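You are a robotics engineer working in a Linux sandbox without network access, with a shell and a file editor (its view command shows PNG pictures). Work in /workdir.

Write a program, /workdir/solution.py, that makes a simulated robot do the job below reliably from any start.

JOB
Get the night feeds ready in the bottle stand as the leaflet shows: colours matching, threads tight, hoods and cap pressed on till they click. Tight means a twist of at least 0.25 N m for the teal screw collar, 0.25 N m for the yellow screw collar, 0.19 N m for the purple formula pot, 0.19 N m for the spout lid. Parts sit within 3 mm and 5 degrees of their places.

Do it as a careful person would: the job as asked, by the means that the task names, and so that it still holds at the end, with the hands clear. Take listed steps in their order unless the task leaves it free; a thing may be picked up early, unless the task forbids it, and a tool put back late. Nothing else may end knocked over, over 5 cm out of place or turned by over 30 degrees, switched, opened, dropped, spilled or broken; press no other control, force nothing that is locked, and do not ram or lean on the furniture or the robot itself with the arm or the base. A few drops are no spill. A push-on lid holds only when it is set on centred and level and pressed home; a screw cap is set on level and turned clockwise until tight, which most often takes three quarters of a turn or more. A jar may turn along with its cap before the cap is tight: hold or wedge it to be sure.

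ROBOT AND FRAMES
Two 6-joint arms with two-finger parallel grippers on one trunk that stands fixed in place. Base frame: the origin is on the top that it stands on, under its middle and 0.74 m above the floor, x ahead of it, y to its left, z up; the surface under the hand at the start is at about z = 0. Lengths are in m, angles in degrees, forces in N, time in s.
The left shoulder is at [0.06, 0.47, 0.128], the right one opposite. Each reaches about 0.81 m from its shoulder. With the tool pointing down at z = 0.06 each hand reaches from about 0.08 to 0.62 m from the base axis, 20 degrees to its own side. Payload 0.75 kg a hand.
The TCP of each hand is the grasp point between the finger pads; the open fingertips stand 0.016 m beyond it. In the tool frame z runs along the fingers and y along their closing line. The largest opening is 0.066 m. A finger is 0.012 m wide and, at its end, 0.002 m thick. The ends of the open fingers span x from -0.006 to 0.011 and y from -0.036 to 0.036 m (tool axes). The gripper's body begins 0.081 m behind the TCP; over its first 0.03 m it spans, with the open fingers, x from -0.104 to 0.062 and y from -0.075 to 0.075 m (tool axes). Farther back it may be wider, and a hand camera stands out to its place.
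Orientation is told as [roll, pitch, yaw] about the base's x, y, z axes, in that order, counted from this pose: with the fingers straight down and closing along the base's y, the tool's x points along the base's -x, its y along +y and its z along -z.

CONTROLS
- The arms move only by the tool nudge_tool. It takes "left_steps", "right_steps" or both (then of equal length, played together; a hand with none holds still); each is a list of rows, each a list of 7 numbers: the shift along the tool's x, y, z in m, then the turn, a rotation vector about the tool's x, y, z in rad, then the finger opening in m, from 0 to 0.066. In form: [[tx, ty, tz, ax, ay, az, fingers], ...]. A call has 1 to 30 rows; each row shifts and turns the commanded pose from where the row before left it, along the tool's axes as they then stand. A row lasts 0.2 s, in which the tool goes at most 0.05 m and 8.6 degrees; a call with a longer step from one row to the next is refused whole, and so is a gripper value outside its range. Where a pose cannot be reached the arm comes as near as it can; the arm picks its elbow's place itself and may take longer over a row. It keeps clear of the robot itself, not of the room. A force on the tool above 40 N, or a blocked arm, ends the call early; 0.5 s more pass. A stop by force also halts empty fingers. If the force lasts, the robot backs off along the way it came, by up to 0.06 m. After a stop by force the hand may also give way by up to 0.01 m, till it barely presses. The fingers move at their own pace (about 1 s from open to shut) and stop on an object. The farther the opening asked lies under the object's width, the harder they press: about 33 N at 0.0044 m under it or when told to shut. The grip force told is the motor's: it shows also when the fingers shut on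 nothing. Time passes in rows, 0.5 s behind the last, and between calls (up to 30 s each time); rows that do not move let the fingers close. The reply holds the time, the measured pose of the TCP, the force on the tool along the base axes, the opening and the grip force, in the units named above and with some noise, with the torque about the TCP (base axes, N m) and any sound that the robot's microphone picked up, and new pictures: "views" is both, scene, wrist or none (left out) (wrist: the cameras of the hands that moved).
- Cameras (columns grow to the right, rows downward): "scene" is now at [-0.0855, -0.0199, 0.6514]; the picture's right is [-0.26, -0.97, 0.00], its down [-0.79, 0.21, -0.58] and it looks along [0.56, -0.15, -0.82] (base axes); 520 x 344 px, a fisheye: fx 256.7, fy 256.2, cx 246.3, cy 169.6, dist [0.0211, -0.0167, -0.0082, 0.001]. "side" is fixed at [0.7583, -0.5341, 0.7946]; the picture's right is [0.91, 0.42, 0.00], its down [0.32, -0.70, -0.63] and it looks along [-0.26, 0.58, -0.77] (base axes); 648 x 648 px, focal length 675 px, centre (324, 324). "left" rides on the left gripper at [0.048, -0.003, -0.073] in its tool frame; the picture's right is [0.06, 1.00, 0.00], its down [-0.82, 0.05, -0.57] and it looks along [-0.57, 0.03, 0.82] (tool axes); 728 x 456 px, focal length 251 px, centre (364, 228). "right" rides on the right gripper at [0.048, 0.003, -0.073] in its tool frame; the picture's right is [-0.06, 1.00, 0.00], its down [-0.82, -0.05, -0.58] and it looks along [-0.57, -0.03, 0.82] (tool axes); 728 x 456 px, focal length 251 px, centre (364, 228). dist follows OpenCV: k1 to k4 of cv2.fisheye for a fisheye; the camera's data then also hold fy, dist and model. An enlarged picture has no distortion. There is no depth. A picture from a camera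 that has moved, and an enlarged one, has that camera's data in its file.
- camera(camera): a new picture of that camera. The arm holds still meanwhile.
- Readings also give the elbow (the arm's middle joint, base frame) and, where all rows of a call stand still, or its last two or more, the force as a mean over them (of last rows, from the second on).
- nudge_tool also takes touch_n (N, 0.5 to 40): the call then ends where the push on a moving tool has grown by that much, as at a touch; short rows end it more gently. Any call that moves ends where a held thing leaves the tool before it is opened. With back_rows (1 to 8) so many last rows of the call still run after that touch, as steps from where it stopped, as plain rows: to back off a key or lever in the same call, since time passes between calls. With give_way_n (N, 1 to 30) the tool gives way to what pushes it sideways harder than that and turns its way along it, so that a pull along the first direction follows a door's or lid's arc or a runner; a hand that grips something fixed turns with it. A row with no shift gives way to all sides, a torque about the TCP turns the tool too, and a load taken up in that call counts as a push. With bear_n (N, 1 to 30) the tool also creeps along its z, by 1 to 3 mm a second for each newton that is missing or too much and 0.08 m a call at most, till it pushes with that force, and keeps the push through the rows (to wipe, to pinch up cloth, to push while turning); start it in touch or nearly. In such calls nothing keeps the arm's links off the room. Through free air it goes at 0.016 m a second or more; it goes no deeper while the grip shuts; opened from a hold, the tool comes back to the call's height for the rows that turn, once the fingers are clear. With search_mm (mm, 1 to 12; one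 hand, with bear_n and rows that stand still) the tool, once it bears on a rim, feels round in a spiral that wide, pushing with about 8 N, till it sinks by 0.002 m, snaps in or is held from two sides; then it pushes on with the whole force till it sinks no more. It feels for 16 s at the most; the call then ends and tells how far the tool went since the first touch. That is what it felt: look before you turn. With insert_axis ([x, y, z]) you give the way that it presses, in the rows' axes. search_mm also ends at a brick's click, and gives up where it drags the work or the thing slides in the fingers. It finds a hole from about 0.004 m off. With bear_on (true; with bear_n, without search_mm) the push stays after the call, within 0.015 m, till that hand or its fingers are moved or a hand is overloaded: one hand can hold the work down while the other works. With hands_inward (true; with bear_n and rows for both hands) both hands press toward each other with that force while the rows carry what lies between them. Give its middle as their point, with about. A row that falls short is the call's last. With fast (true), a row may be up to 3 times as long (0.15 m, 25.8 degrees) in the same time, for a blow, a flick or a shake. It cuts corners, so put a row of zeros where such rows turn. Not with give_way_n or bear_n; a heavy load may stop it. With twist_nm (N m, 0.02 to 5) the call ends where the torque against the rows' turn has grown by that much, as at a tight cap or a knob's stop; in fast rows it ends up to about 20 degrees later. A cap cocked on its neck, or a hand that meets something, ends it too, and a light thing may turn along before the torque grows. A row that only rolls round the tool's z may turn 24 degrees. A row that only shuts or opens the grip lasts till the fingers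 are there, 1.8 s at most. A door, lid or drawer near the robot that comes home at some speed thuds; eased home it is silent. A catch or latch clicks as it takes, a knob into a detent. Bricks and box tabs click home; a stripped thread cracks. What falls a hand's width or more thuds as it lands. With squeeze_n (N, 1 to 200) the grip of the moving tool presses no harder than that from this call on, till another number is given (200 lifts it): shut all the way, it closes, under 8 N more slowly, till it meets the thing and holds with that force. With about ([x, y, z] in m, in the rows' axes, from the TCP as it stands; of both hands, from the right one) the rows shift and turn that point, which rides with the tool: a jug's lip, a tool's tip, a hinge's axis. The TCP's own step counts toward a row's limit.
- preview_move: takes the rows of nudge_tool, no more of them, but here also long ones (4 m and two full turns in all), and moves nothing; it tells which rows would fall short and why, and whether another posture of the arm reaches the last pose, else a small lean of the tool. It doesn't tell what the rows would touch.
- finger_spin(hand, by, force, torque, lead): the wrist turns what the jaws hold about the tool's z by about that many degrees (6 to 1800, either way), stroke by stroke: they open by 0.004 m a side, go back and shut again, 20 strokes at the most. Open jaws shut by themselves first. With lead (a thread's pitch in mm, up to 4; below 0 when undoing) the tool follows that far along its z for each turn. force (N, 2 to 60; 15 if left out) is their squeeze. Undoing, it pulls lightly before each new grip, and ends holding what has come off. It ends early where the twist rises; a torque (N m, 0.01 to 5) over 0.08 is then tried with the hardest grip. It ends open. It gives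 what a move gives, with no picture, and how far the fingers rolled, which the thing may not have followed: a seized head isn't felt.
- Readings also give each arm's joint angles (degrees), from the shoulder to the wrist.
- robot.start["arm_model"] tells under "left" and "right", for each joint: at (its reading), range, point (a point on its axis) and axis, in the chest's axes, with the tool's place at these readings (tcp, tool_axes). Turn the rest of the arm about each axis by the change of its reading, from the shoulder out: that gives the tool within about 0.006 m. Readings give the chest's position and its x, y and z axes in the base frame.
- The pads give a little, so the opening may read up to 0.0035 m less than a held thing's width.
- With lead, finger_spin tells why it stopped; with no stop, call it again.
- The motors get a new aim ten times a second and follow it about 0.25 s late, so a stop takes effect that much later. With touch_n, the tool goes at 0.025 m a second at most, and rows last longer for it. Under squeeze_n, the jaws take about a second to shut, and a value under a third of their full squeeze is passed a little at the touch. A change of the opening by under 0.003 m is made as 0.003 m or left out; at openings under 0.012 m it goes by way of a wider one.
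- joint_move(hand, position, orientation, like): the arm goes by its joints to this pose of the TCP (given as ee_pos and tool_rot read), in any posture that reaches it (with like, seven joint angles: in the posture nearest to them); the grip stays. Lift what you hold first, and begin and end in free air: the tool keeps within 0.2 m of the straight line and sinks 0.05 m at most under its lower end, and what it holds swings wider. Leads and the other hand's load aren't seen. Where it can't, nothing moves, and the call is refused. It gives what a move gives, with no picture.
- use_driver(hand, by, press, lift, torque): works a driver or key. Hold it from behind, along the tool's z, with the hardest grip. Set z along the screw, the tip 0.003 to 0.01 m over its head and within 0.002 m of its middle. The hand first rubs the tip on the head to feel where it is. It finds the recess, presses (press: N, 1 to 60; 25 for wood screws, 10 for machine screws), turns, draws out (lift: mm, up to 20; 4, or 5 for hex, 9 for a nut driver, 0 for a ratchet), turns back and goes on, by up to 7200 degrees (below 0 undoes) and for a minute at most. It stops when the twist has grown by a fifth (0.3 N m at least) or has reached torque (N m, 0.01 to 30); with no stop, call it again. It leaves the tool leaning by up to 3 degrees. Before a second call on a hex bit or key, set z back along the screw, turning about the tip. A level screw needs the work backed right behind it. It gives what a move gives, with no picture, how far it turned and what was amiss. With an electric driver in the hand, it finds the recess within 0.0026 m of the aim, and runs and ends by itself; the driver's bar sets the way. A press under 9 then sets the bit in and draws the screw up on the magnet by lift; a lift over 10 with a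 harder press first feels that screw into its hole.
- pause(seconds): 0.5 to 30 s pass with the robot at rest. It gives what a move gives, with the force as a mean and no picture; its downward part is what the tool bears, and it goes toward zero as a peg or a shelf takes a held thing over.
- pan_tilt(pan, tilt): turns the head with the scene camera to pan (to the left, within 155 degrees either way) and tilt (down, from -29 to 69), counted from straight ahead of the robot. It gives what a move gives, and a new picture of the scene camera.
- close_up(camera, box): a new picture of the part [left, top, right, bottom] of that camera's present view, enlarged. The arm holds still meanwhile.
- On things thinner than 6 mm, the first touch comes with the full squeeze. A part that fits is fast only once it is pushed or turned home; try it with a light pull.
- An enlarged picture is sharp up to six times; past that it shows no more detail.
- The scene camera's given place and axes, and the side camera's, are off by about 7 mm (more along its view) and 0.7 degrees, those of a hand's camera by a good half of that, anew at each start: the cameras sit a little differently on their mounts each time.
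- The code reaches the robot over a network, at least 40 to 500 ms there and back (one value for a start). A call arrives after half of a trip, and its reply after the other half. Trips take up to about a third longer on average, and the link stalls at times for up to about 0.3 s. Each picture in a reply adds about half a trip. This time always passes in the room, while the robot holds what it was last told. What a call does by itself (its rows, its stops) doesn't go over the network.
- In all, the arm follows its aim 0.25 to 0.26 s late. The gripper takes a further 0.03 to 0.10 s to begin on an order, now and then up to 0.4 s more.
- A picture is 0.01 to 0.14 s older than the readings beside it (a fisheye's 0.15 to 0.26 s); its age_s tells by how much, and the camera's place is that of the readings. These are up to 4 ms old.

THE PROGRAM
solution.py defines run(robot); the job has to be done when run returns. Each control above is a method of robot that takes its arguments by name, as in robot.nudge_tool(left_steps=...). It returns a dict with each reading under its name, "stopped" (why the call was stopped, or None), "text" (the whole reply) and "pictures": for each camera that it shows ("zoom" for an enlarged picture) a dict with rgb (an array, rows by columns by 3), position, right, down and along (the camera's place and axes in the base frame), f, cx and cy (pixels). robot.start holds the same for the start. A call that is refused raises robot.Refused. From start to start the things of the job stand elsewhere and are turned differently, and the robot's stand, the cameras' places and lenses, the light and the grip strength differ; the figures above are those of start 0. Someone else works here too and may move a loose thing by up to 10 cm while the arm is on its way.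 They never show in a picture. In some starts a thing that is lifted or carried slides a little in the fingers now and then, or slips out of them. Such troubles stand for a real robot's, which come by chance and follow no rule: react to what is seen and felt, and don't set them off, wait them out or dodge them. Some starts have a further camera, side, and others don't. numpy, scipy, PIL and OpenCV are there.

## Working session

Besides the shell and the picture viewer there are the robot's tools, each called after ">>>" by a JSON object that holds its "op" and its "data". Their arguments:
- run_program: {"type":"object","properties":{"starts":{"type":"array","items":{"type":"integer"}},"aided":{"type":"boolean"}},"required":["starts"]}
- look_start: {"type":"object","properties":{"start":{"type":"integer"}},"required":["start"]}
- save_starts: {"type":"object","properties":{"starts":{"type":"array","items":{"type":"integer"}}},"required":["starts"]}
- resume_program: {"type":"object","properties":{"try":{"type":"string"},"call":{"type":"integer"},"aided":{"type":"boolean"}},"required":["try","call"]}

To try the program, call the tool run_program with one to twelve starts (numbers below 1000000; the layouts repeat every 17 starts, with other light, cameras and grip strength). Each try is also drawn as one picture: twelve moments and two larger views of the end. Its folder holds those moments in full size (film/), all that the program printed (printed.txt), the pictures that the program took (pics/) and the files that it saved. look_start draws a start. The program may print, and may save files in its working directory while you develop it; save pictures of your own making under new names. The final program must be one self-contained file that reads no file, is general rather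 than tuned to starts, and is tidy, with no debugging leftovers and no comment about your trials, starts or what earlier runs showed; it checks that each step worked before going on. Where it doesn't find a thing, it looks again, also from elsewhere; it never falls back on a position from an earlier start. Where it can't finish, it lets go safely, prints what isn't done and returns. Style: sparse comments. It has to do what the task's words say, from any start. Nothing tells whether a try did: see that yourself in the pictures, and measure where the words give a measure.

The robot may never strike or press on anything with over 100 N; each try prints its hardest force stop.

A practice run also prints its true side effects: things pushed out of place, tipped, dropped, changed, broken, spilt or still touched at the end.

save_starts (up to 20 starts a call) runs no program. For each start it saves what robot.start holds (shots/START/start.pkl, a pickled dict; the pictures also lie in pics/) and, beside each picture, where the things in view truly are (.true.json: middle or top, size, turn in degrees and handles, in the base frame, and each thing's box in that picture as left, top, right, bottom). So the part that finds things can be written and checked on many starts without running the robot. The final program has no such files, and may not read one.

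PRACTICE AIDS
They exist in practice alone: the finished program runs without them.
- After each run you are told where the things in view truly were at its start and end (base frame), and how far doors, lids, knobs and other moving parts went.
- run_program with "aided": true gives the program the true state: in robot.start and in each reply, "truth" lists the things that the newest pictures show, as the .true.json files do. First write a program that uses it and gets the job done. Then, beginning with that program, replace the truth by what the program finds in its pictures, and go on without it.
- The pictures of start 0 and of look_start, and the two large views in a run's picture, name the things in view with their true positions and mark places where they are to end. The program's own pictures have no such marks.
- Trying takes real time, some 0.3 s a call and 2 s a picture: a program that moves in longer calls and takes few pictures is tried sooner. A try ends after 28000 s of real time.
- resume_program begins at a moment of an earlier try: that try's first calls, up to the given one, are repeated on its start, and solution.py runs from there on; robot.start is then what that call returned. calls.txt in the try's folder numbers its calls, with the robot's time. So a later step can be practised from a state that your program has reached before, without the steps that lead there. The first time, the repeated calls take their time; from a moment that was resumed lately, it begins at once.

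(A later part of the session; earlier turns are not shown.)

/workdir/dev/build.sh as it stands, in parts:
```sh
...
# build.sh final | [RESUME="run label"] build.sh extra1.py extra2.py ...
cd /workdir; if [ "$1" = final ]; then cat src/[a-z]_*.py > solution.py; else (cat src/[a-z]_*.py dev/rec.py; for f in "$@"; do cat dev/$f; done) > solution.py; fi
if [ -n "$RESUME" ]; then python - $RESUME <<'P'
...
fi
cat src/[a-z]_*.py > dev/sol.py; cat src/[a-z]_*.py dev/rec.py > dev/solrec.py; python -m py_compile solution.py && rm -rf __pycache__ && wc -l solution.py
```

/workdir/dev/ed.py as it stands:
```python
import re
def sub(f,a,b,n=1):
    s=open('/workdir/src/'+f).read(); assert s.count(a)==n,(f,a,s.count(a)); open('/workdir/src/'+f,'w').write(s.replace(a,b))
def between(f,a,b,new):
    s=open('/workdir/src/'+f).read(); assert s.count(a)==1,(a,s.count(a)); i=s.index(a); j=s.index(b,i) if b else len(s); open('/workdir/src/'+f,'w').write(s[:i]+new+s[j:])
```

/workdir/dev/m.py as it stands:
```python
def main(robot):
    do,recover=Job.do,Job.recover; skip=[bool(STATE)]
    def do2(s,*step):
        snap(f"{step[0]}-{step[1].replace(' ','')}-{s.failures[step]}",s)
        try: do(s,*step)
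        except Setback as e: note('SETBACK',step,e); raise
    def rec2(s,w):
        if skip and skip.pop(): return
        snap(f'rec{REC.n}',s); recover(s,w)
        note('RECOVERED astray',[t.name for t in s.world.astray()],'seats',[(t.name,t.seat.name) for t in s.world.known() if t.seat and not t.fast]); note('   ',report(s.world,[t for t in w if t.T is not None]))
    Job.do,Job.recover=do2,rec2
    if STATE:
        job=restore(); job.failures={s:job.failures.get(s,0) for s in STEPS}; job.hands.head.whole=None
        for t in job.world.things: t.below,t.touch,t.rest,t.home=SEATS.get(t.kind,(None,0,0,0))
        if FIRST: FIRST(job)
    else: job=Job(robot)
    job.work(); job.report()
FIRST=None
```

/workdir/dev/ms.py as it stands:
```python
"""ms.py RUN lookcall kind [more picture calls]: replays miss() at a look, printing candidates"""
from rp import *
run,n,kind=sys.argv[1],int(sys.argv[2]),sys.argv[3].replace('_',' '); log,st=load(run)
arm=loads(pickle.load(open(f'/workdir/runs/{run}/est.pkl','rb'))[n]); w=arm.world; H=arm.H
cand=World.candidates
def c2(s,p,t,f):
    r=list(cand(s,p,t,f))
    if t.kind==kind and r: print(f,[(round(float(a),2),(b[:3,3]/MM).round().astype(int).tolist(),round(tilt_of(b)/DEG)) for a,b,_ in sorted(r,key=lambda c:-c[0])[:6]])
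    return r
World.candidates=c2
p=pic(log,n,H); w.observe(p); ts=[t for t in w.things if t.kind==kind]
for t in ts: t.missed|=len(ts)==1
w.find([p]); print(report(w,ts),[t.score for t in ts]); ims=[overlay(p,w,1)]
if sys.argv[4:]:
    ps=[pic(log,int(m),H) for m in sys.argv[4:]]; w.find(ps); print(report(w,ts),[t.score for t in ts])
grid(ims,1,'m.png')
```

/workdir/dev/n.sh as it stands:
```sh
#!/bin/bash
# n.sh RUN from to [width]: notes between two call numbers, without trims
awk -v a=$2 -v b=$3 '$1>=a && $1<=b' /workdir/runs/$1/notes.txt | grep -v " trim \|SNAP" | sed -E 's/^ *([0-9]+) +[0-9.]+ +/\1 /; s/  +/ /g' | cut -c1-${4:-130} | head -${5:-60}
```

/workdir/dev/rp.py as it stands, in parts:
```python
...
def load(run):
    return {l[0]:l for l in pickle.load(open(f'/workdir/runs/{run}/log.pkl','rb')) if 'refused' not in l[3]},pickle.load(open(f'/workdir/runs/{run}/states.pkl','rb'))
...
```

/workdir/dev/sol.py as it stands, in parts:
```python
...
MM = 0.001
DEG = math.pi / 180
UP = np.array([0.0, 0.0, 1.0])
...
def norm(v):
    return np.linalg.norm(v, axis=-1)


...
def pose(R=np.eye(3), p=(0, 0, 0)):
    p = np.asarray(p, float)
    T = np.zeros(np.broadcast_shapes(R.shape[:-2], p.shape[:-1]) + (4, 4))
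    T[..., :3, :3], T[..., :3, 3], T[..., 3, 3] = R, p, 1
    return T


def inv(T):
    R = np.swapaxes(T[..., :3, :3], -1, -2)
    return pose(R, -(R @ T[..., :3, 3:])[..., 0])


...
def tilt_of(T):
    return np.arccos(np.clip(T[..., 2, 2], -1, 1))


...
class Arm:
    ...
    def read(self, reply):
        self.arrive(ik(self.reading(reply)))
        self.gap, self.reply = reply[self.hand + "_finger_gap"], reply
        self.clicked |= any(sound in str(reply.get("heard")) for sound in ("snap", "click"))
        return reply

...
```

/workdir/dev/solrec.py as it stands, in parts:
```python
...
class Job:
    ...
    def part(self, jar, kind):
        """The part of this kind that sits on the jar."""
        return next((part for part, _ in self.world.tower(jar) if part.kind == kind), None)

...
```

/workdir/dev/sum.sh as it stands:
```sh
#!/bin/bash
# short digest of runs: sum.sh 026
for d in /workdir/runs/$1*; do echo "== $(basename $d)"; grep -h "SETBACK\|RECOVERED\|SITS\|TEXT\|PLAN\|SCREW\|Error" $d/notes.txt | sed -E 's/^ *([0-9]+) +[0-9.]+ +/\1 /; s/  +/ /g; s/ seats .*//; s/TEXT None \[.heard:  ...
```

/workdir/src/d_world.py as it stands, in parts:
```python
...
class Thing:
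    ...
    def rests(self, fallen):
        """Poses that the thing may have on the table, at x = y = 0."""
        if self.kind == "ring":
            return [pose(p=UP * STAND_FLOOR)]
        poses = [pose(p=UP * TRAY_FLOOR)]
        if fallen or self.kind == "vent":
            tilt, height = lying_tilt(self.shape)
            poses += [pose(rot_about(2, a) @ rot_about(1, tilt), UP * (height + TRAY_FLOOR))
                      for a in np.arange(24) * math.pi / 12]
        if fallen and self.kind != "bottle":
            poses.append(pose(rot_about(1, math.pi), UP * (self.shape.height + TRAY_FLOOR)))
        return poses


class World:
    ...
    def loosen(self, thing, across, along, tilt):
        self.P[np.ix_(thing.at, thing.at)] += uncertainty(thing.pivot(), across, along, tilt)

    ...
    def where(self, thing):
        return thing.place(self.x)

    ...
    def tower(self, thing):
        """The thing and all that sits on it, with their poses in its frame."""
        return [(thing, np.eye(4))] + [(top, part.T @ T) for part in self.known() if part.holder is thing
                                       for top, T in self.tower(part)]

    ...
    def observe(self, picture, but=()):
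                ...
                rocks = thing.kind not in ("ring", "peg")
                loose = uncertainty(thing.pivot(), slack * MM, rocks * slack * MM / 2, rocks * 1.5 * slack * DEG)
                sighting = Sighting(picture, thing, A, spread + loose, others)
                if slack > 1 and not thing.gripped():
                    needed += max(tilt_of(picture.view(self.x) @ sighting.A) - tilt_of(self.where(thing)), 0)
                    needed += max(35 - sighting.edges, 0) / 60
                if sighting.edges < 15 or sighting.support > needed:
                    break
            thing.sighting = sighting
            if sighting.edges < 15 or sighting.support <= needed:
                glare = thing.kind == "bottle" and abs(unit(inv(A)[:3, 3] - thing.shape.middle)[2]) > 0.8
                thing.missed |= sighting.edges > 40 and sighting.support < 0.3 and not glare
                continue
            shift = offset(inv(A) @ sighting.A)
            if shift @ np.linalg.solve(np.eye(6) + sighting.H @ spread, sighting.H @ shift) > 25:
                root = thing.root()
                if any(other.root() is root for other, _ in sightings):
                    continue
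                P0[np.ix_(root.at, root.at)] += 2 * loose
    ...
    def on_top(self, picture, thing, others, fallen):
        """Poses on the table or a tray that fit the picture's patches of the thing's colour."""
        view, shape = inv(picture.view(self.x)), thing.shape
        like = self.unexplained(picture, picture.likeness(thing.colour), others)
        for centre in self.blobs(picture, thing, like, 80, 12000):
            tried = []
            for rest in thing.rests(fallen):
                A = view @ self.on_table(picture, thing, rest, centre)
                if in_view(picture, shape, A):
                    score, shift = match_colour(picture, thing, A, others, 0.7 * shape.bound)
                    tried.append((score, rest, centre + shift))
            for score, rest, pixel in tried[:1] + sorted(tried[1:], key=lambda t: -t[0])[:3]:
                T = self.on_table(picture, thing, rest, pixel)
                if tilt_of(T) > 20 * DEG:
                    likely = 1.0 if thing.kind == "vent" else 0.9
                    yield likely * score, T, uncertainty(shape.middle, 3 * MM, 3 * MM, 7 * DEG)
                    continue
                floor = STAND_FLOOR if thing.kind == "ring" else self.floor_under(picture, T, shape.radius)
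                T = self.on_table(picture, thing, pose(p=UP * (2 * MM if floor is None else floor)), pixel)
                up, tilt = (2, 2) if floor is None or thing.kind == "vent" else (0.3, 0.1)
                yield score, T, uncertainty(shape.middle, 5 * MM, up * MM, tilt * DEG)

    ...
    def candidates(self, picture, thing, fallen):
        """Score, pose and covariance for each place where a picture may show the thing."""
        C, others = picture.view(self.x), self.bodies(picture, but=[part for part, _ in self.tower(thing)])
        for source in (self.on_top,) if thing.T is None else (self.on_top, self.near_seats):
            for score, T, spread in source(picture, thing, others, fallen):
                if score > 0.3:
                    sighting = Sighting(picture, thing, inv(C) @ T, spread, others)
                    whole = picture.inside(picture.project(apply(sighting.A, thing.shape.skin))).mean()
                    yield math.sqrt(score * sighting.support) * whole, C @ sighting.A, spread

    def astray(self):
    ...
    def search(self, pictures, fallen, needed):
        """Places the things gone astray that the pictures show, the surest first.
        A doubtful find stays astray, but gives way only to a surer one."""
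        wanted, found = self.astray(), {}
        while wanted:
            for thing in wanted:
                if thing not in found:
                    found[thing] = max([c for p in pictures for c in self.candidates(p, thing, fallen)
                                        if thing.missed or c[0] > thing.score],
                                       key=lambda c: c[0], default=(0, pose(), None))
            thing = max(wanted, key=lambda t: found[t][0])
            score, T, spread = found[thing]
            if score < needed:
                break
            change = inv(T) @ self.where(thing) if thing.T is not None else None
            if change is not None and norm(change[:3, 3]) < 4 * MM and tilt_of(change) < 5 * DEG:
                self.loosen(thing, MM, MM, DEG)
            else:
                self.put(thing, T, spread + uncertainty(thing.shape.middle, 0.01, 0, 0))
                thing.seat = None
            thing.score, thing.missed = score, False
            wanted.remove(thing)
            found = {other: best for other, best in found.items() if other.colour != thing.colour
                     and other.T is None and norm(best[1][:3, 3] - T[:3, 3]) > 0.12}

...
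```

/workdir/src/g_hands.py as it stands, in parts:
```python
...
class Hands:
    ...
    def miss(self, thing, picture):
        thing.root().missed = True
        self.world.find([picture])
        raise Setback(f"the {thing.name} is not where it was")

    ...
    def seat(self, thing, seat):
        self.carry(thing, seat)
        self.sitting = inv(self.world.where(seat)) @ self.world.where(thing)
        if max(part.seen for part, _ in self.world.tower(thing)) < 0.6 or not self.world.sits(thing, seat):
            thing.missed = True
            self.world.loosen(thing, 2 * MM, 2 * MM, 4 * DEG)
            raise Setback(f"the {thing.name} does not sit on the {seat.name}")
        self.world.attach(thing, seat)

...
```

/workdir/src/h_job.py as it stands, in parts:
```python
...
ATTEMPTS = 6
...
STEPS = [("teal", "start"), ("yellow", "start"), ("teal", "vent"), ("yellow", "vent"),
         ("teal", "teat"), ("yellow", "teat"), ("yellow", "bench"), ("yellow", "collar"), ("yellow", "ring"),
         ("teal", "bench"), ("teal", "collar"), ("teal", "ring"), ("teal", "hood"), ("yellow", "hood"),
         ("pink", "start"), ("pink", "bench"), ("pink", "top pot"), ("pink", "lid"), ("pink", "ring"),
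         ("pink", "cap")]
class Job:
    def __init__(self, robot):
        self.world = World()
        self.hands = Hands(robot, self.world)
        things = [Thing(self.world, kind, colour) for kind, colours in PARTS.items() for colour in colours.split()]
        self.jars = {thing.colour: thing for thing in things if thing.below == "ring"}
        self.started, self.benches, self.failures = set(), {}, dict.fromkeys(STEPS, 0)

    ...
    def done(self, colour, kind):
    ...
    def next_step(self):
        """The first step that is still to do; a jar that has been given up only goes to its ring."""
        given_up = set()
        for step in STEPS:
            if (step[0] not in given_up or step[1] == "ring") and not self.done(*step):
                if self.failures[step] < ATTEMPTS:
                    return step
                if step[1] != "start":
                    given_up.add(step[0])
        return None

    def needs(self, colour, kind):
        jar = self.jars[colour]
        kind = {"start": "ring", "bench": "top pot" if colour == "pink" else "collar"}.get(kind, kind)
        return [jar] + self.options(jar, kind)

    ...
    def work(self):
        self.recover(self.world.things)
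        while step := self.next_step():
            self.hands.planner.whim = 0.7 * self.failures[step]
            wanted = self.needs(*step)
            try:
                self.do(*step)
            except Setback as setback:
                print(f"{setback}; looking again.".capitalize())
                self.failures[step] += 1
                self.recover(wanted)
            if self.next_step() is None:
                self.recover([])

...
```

View /workdir/dev/m.png

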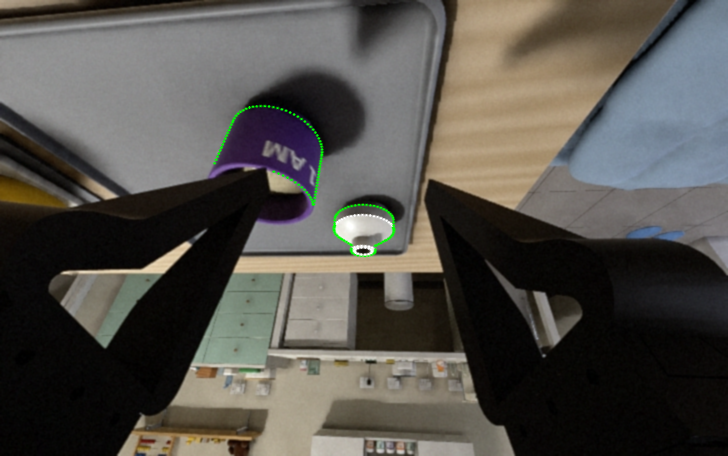

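```bash
cd /workdir/dev && python - <<'P'
from ed import *
sub('d_world.py','''        if fallen and self.kind != "bottle":
''','''        if fallen and self.kind in ("vent", "collar", "hood", "lid", "cap"):
''')
sub('d_world.py','''                    likely = 1.0 if thing.kind == "vent" else 0.9
                    yield likely * score, T,''','''                    yield score, T,''')
sub('d_world.py','''                    yield math.sqrt(score * sighting.support) * whole, C @ sighting.A, spread
''','''                    tilt = tilt_of(C @ sighting.A) / DEG
                    likely = 0.78 if tilt > 150 else 0.9 if tilt > 20 and thing.kind != "vent" else 1.0
                    yield likely * math.sqrt(score * sighting.support) * whole, C @ sighting.A, spread
''')
between('h_job.py','''        given_up = set()
''','''    def needs(''','''        undone = [step for step in STEPS if not self.done(*step)]
        given_up = {colour for colour, kind in undone if kind != "start" and self.tries[colour, kind] >= ATTEMPTS}
        return next((step for step in undone if self.tries[step] < ATTEMPTS
                     and (step[0] not in given_up or step[1] == "ring")), None)

''')
sub('h_job.py','self.started, self.benches, self.failures =','self.started, self.benches, self.tries =')
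sub('h_job.py','''0.7 * self.failures[step]
''','''0.7 * self.tries[step]
            self.tries[step] += 1
''')
sub('h_job.py','''                self.failures[step] += 1
''','')
s=open('m.py').read()
s=s.replace("s.failures[step]","s.tries[step]-1").replace("job.failures={s:job.failures.get(s,0) for s in STEPS}","job.tries=dict.fromkeys(STEPS,0)")
open('m.py','w').write(s)
P
./build.sh m.py; python ms.py 035_start68 841 top_pot 845 846 847; grep -n "no clear way" ../runs/035_start68/notes.txt; tail -32 ../runs/035_start68/notes.txt | grep -v " trim " | cut -c1-170
```

```text
2187 solution.py
False [(0.69, [471, 367, 3], 0)]
True [(0.69, [471, 367, 3], 0), (0.51, [456, 348, 31], 88), (0.49, [475, 404, 33], 93), (0.46, [481, 389, 33], 91)]
pot s0.74/94 t0.0 [470.2 367.1 28.0] [np.float64(0.6897837191179227)]
False [(0.83, [473, 371, 0], 1), (0.78, [470, 368, 4], 0)]
pot UNSEEN s0.80/92 t1.5 [473.4 370.7 24.8] [np.float64(0.8266095821813144)]
3748:4454 7291.0 SETBACK ('pink', 'bench') the left arm has no clear way
4172:4952 8153.2 SETBACK ('pink', 'bench') the left arm has no clear way
4979 8227.9   look pot s0.77/216 t0.0 [359.7 300.2 20.5] | ring UNSEEN s0.00/0 t0.3 [502.5 44.8 22.5] 
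4980 8229.6   grip 0.043 {'squeeze_n': 25} 0.0527 22.9
4981 8231.5   glide 30.0 left [-0.2 1.3 1.1] f [-0.3 0.8 -6.0]
4982 8231.5   look pot s0.80/176 t0.5 [359.9 298.4 49.7] | ring UNSEEN s0.00/0 t0.3 [502.5 44.8 22.5] 
4986 8242.0   look pot s0.73/149 t0.3 [501.6 43.5 64.9] | ring s0.79/96 t0.3 [502.5 44.8 22.5] 
4987 8244.0   glide 6.8 left [0.6 2.3 0.5] f [-0.2 -0.7 2.5]
4988 8244.0   look pot s0.74/146 t0.5 [502.1 42.7 57.5] | ring s0.79/99 t0.3 [502.5 44.8 22.5] 
4989 8244.0   watch pot UNSEEN s0.00/0 t0.5 [502.1 42.7 57.5] | ring UNSEEN s0.00/0 t0.3 [502.5 44.8 22.5] 
4994 8251.8   glide 12.4 left [-0.1 2.4 -4.5] f [0.3 1.0 4.6]
4995 8251.8   look pot s0.75/130 t1.4 [502.6 42.8 51.7] | ring s0.84/84 t0.3 [502.5 44.8 22.5] 
4996 8254.5   glide 20.0 left [-1.7 1.1 -18.9] f [-8.2 6.7 14.0]
4997 8254.5   look pot s0.73/140 t2.5 [505.2 43.3 51.0] | ring s0.82/83 t0.3 [502.5 44.8 22.5] 
4998 8256.7   glide 7.9 left [-0.1 1.3 0.2] f [-0.3 -0.0 -5.6]
4999 8256.7   look pot s0.73/149 t0.9 [501.9 44.1 57.7] | ring s0.79/104 t0.3 [502.5 44.8 22.5] 
5000 8256.7   watch pot UNSEEN s0.00/0 t0.9 [501.9 44.1 57.7] | ring UNSEEN s0.00/0 t0.3 [502.5 44.8 22.5] 
5003 8262.0   glide 12.6 left [-1.5 2.1 -4.1] f [1.9 -1.3 4.3]
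5004 8262.0   look pot s0.71/132 t0.4 [503.5 42.9 51.1] | ring s0.83/89 t0.3 [502.5 44.8 22.5] 
5005 8264.6   glide 19.6 left [-1.7 0.3 -3.3] f [-2.9 0.0 11.9]
5006 8264.6   look pot s0.78/103 t0.7 [502.9 45.3 33.8] | ring s0.79/105 t0.3 [502.5 44.8 22.5] 
5008 8266.8   look pot s0.69/137 t0.0 [501.8 45.4 33.2] | ring s0.81/103 t0.3 [502.5 44.8 22.5] 
5009 8269.7   glide 60.1 left [1.4 1.0 0.1] f [7.1 -11.2 -2.9]
5010 8269.7   look pot s0.72/57 t0.0 [501.9 45.2 33.2] | ring s0.74/66 t0.3 [502.5 44.8 22.5] 
5010 8269.7 SITS pink base pot [-0.6 0.5 -0.5] 0.4
5010 8269.7 SNAP rec5010
5016 8279.8 RECOVERED astray [] seats [('teal bottle', 'teal ring'), ('yellow bottle', 'yellow ring'), ('pink base pot', 'pink ring')]
5016 8279.8     
```

```bash
cd /workdir/dev && python - <<'P'
from ed import *
sub('d_world.py','''            change = inv(T) @ self.where(thing) if thing.T is not None else None
            if change is not None and norm(change[:3, 3]) < 4 * MM and tilt_of(change) < 5 * DEG:
                self.loosen(thing, MM, MM, DEG)
''','''            change = inv(T) @ self.where(thing) if thing.T is not None else pose(p=UP)
            if norm(change[:3, 3]) < (4 if thing.holder else 8) * MM and tilt_of(change) < 5 * DEG:
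                self.loosen(thing, max(norm(change[:2, 3]), MM), MM, DEG)
''')
P
./build.sh m.py; python ms.py 035_start68 841 top_pot 845 846 847 | tail -1; ./n.sh 035_start68 4440 4470 150 30;  ./n.sh 035_start68 4940 4975 150 22
```

```text
2187 solution.py
pot UNSEEN s0.80/92 t0.9 [470.7 368.8 27.9] [np.float64(0.8266095821813144)]
4440 glide 60.0 left [1.4 0.0 -0.9] f [6.8 -10.8 -2.8]
4441 look pot s0.76/57 t0.0 [502.8 44.3 33.2] | ring s0.72/67 t0.3 [502.5 44.8 22.4] 
4441 SITS pink base pot [0.2 -0.5 -0.5] 0.3
4441 PLAN pink base pot left 50 w54 flip 21.0
4445 look pot s0.73/68 t0.0 [502.7 44.3 33.2] 
4446 glide 31.2 left [0.4 -0.5 -1.4] f [-6.8 8.8 1.1]
4447 look pot s0.81/85 t0.1 [502.8 44.3 33.2] 
4448 glide 31.9 left [1.1 0.4 0.1] f [-7.6 9.2 2.0]
4449 look pot s0.78/125 t0.1 [502.8 44.3 33.2] 
4451 grip 0.043 {'squeeze_n': 25} 0.0524 25.0
4452 glide 32.1 left [-0.0 -0.2 -0.7] f [-0.2 -0.2 -5.7]
4453 look pot s0.80/120 t0.2 [503.4 44.7 66.8] 
4454 SETBACK ('pink', 'bench') the left arm has no clear way
4455 glide 40.0 left [0.2 -0.3 0.5] f [0.2 -0.6 -6.0]
4457 glide 40.0 left [-0.2 -0.2 1.3] f [0.6 -0.6 -5.6]
4461 look pot s0.80/171 t1.1 [357.1 300.3 48.7] 
4463 glide 23.6 left [0.7 -0.5 0.3] f [1.3 0.9 3.6]
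4464 look pot s0.80/171 t0.3 [358.8 300.8 25.7] 
4466 glide 6.9 left [0.6 -0.1 -1.3] f [1.7 0.5 4.3]
4467 look pot s0.80/171 t0.2 [359.1 300.2 19.9] 
4469 look pot s0.83/190 t0.0 [359.1 300.5 20.9] 
4470 glide 60.0 left [0.4 0.9 1.3] f [-0.4 -1.2 -5.5]
4940 look pot s0.74/67 t0.0 [503.9 44.4 33.2] | ring s0.73/71 t0.3 [502.5 44.8 22.5] 
4940 SITS pink base pot [1.3 -0.4 -0.5] 0.3
4940 PLAN pink base pot left 50 w54 flip 22.0
4944 look pot s0.77/64 t0.0 [502.0 44.7 33.4] 
4945 glide 29.9 left [0.3 -0.3 2.7] f [-6.0 8.5 2.0]
4946 look pot s0.83/77 t0.0 [501.8 44.8 33.5] 
4947 glide 28.9 left [0.2 1.0 0.3] f [-7.4 9.2 1.7]
4948 look pot s0.79/101 t0.0 [501.8 44.8 33.5] 
4949 grip 0.043 {'squeeze_n': 25} 0.0529 22.2
4950 glide 32.1 left [-0.3 -0.6 1.2] f [0.2 -1.1 -5.7]
4951 look pot s0.80/109 t0.5 [502.1 44.6 64.5] 
4952 SETBACK ('pink', 'bench') the left arm has no clear way
4953 glide 40.0 left [0.3 -1.6 1.2] f [0.5 -0.9 -5.5]
4957 look pot s0.83/168 t0.5 [357.8 301.8 49.3] 
4959 glide 24.1 left [0.5 -0.1 -0.6] f [1.1 -0.8 3.1]
4960 look pot s0.77/169 t0.2 [359.2 300.3 26.3] 
4961 glide 7.3 left [0.7 0.7 -1.3] f [-0.2 -0.1 5.5]
4962 look pot s0.81/170 t0.3 [359.1 300.0 20.3] 
4964 look pot s0.82/194 t0.0 [359.5 300.1 20.9] 
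4965 glide 60.0 left [0.4 -0.2 1.0] f [-0.5 -0.7 -5.1]
4966 look pot s0.79/134 t0.0 [359.3 300.2 20.8] 
4972 RECOVERED astray [] seats [('teal bottle', 'teal ring'), ('yellow bottle', 'yellow ring')]
```

```bash
cd /workdir/dev && for s in 58 59 69 73 77; do ./sum.sh 035_start$s | sed -E 's/\|[0-9]+:(vent|teat) [^|]*//g; s/TEXT stopped[^|]*//; s/ w[0-9]+//g' | cut -c1-1300; done; for s in 58 59 69 73 77; do python - $s <<'P'
import sys,pickle,numpy as np
log=pickle.load(open(f'/workdir/runs/035_start{sys.argv[1]}/log.pkl','rb'))
f=[(max(np.linalg.norm(l[3][h+'_ft_force']) for h in('left','right')),l[0]) for l in log if 'left_ft_force' in l[3]]
print(sys.argv[1],[(round(a),n) for a,n in sorted(f)[::-1][:6]],'real s',round(sum(l[4] for l in log)), {k:(sum(l[1]==k for l in log),round(sum(l[4] for l in log if l[1]==k))) for k in ('nudge_tool','camera','close_up','joint_move')})
P
done
```

```text
== 035_start58
26 RECOVERED astray []|26:bottle r30 24|38 |38 SETBACK ('teal', 'start') the right arm stopped in row 7 (right hand): the held thing left the tool|73 RECOVERED astray ['teal bottle']|73:bottle r20 24|=[0.4 0.5 0.3] 0|105:bottle r60 19|=[-0.3 0.4 0.2] 0.1|=[-0.7 -0.5 31.3] 0.5|=[-1.2 -0.7 31.4] 0.7|=[-0.4 0.3 69.8] 0.1|=[-0.4 -0.2 69.7] 0.2|278:bottle l30 23|301:collar l25 19|=[-0.3 -0.2 93.5] 0.6|SCREW 37.0 [r70, 132), l35, 12)] 120|472:bottle l35 24|=[-0.5 -0.2 0.5] 0.1|504:bottle r35 24|530:collar l30 20|=[-0.2 -0.1 94.0] 0.3|SCREW 37.0 [r60, 100), l35, 328)] 96|694:bottle r35 24|=[0.7 1.4 -0.2] 0|720:hood l40 21|=[1.9 -1.3 10.6] 0.7|773 <snap>|776:hood l35 22|=[0.5 0.2 11.9] 1.3|812 <snap>|815:base pot r25 stop 12|840:base pot l55 15|=[-0.4 0.4 -0.0] 0.3|868:base pot l55 15|893:top pot l20 23|=[0.2 -1.2 37.8] 0.4|SCREW 31.0 [l60, 236), r35, 100)] 88|1070:lid l25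 24|=[0.0 -0.4 47.0] 0.5|SCREW 37.0 [r60, 80), l40, 312)] 104|1230:base pot l35 23|=[-1.2 -0.4 -0.1] 0.3|1256:cap l25 21|=[-0.8 -0.2 29.1] 0.8|1295 <snap>|1303 RECOVERED astray []
== 035_start59
38 RECOVERED astray ['teal bottle']|38:bottle r30 24|=[-0.2 0.6 0.3] 0.1|62:bottle r60 18|=[0.1 -0.8 -0.2] 0.1|=[0.8 1.9 32.2] 1.2|=[-0.0 1.8 31.7] 0.8|=[-0.8 -0.3 69.6] 0.7|=[0.9 0.8 69.8] 0.3|217:bottle l30 23|239:collar l30 19|=[-0.4 0.5 94.1] 0.8|SCREW 37.0 [r60, 156), l35, 24)] 96|420:bottle l35 24|=[0.1 -0.5 0.1] 0.1|448:bottle r35 24|473:collar l30 20|=[0.3 0.5 94.3] 0.6|SCREW 37.0 [r60, 68), l35, 296)] 96|636:bottle r35 24|=[1.2 -0.3 -0.4] 0.1|664:hood l40 21|=[0.1 -0.8 11.6] 1.7|704 <snap>|707:hood l35 22|=[0.3 -0.1 11.8] 1.2|745 <snap>|748:base pot r30 stop 12|772:base pot l60 15|=[0.1 0.0 -0.1] 0.3|803:base pot l60 15|826:top pot l25 23|=[0.3 -2.0 37.3] 0.7|SCREW 31.0 [r60, 44), l35, 268)] 88|988:lid l30 24|=[-1.1 2.0 47.2] 1.5|SCREW 36.0 [r60, 36), l35, 264)] 88|1147:base pot l35 23|=[-0.3 -1.4 0.1] 0.3|1178:cap l25 21|=[-0.3 -0.1 29.6] 0.4|1215 <snap>|1223 RECOVERED astray []
== 035_start69
38 RECOVERED astray ['teal bottle']|38:bottle r30 24|=[-0.4 -0.0 0.4] 0|62:bottle r60 19|=[0.1 -1.8 -0.1] 0|=[-0.8 -0.2 31.2] 0.4|=[-0.5 -0.3 31.2] 0|=[0.6 -0.1 70.1] 0.2|=[0.2 0.4 69.6] 0.8|212:bottle l35 24|236:collar l25 19|=[-0.6 0.6 93.5] 1.1|SCREW 37.0 [r80, 152), l35, 32)] 120|386:bottle l35 24|=[-1.0 -0.4 0.2] 0.1|413:bottle r35 24|437:collar l30 20|=[0.1 0.0 94.0] 0.5|SCREW 37.0 [r60, 64), l35, 292)] 96|603:bottle r35 24|=[1.0 -0.0 -0.2] 0.1|633:hood l40 21|=[0.2 -0.8 11.5] 1|675 <snap>|678:hood l35 22|=[-0.1 -0.0 12.0] 0.5|720 <snap>|723:base pot r30 stop 12|747:base pot l60 15|=[1.8 0.1 -0.0] 0.3|776:base pot l60 15|800:top pot l20 22|=[-0.2 -1.5 38.3] 0.5|SCREW 31.0 [l60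, 228), r35, 84)] 80|981:lid l25 24|=[0.2 0.7 47.7] 0.3|SCREW 34.0 [r60, 56), l35, 284)] 92|1143:base pot l35 23|=[-0.1 0.1 0.1] 0.3|1169:cap l25 21|=[-0.1 0.1 29.7] 0.1|1205 <snap>|1214 RECOVERED astray []
== 035_start73
38 RECOVERED astray ['teal bottle']|38:bottle r30 24|=[-0.6 0.2 0.3] 0|67:bottle r60 19|=[-0.0 -0.6 0.1] 0|=[-0.4 0.5 31.1] 0.3|=[-0.5 0.8 31.9] 0.7|=[-0.6 -1.4 70.0] 0.7|=[0.6 0.4 69.9] 0.5|195:bottle l35 24|219:collar l30 20|=[-0.2 -0.4 93.8] 0.6|SCREW 37.0 [l60, 284), r35, 152)] 96|395:bottle l35 24|=[1.1 0.1 -0.1] 0.1|422:bottle r35 24|445:collar l30 20|=[0.2 -0.2 94.1] 0.5|SCREW 37.0 [r60, 64), l35, 292)] 96|606:bottle r35 24|=[0.7 -0.1 -0.3] 0.1|633:hood l50 20|=[0.4 -0.8 11.6] 1.4|673 <snap>|676:hood l35 22|=[-0.2 -0.1 12.3] 0.8|713 <snap>|716:base pot r25 stop 6|739:base pot l60 8|=[0.5 -0.2 -0.2] 0.3|767:base pot l55 8|791:top pot l25 23|=[-0.5 -1.5 38.5] 0.2|SCREW 31.0 [r60, 52), l35, 276)] 88|953:lid l30 24|=[-0.2 0.8 46.1] 0.3|SCREW 36.0 [r60, 52), l40, 284)] 100|1114:base pot l40 22|=[-0.0 -0.0 -0.0] 0.3|1145:cap l40 20|=[-0.2 -0.8 29.3] 0.3|1186 <snap>|1194 RECOVERED astray []
== 035_start77
38 RECOVERED astray ['teal bottle']|38:bottle r35 24|=[-0.1 -1.3 0.3] 0.1|66:bottle r65 17|=[-1.5 -0.8 -0.4] 0.1|=[0.0 0.4 31.4] 0.8|=[0.0 -1.4 31.3] 0.4|=[-0.7 0.1 69.9] 0|=[-0.9 -0.1 68.6] 1.7|219:bottle l35 24|240:collar l30 20|=[-0.1 -0.2 93.4] 0.9|SCREW 36.0 [l60, 304), r35, 172)] 96|397:bottle l35 24|=[-1.7 0.7 -0.1] 0.2|428:bottle r35 23|454:collar l30 20|=[-0.0 0.0 93.6] 0.8|SCREW 36.0 [l60, 220), r35, 88)] 96|615:bottle r35 24|=[-0.4 -0.5 -0.2] 0.1|642:hood l40 21|=[0.1 -0.5 12.4] 1.2|681 <snap>|684:hood l35 22|=[0.9 -0.1 11.6] 1.9|721 <snap>|724:base pot r30 stop 11|748:base pot l60 14|=[0.1 -0.2 -0.3] 0.2|775:base pot l60 14|798:top pot l25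 23|=[0.0 -1.8 37.6] 0.3|SCREW 31.0 [l60, 236), r30, 100)] 88|955:lid l30 24|=[-0.8 0.6 46.9] 0.9|SCREW 37.0 [r60, 76), l40, 308)] 104|1123:base pot l35 23|=[-0.4 -0.2 -0.1] 0.2|1156:cap l30 21|=[-0.1 -0.2 29.4] 0.2|1188 <snap>|1196 RECOVERED astray []
58 [(23, 928), (23, 190), (23, 929), (23, 88), (22, 117), (22, 736)] real s 3623 {'nudge_tool': (860, 3026), 'camera': (320, 318), 'close_up': (28, 41), 'joint_move': (94, 236)}
59 [(27, 745), (25, 85), (24, 685), (22, 74), (22, 704), (21, 686)] real s 3209 {'nudge_tool': (816, 2735), 'camera': (299, 240), 'close_up': (23, 29), 'joint_move': (84, 203)}
69 [(26, 720), (23, 81), (23, 675), (21, 75), (21, 932), (21, 655)] real s 3372 {'nudge_tool': (809, 2832), 'camera': (298, 290), 'close_up': (23, 33), 'joint_move': (83, 215)}
73 [(24, 713), (23, 651), (22, 1159), (22, 1128), (22, 648), (21, 1157)] real s 3107 {'nudge_tool': (795, 2664), 'camera': (293, 248), 'close_up': (24, 30), 'joint_move': (81, 164)}
77 [(22, 661), (21, 721), (21, 1168), (20, 663), (20, 1143), (20, 656)] real s 3195 {'nudge_tool': (794, 2656), 'camera': (297, 330), 'close_up': (23, 34), 'joint_move': (81, 173)}
```

```bash
cd /workdir/dev && python - <<'P'
from ed import *
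sub('d_world.py','''            thing.sighting = sighting
''','')
sub('g_hands.py','''        self.sitting = inv(self.world.where(seat)) @ self.world.where(thing)
''','')
P
cat > inject.py <<'P'
import glob
s=''.join(open(f).read() for f in sorted(glob.glob('/workdir/src/[a-z]_*.py')))
for a,b in [("            if sighting.edges < 15 or sighting.support <= needed:\n","            thing.sighting = sighting\n"),
            ("        if max(part.seen for part, _ in self.world.tower(thing)) < 0.6","        self.sitting = inv(self.world.where(seat)) @ self.world.where(thing)\n")]:
    assert s.count(a)==1,a; s=s.replace(a,b+a)
print(s,end='')
P
sed -i 's#else (cat src/\[a-z\]_\*.py dev/rec.py;#else (python dev/inject.py; cat dev/rec.py;#; s#cat src/\[a-z\]_\*.py dev/rec.py > dev/solrec.py#(python dev/inject.py; cat dev/rec.py) > dev/solrec.py#' build.sh; grep -c inject build.sh; ./build.sh m.py; grep -n "sitting\|thing.sighting" ../solution.py | head -4
(timeout 560 python dry.py 0 > d1.txt 2>&1; cat d1.txt)
```

```text
2
2187 solution.py
790:            thing.sighting = sighting
1786:        self.sitting = inv(self.world.where(seat)) @ self.world.where(thing)
2147:        s.__dict__.pop('sitting',0)
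2150:            if hasattr(s,'sitting'): note('SITS',thing.name,s.sitting[:3,3]/MM,round(tilt_of(s.sitting)/DEG,1))

== 0
bottle:r30w40(24) bottle:r60w40(19) vent:r35w23(25) vent:r120w42(12) vent:l35w23(22) teat:r25w31(22) teat:r55w31(15) bottle:l35w54(24) collar:l30w55(20) [ l60 r35 88 (36)] bottle:l35w54(24) bottle:r35w54(24) collar:l30w55(20) [ r60 l35 88 (36)] bottle:r35w54(24) hood:l45w56(20) hood:l35w56(22) pot:r30w54(11) pot:l60w54(14) pot:l60w54(14) pot:l25w54(23) [ r60 l30 88 (30)] lid:l30w21(24) [ r60 l35 96 (36)] pot:l35w21(23) cap:l35w28(20) The night feeds are ready.
time 954 152
```

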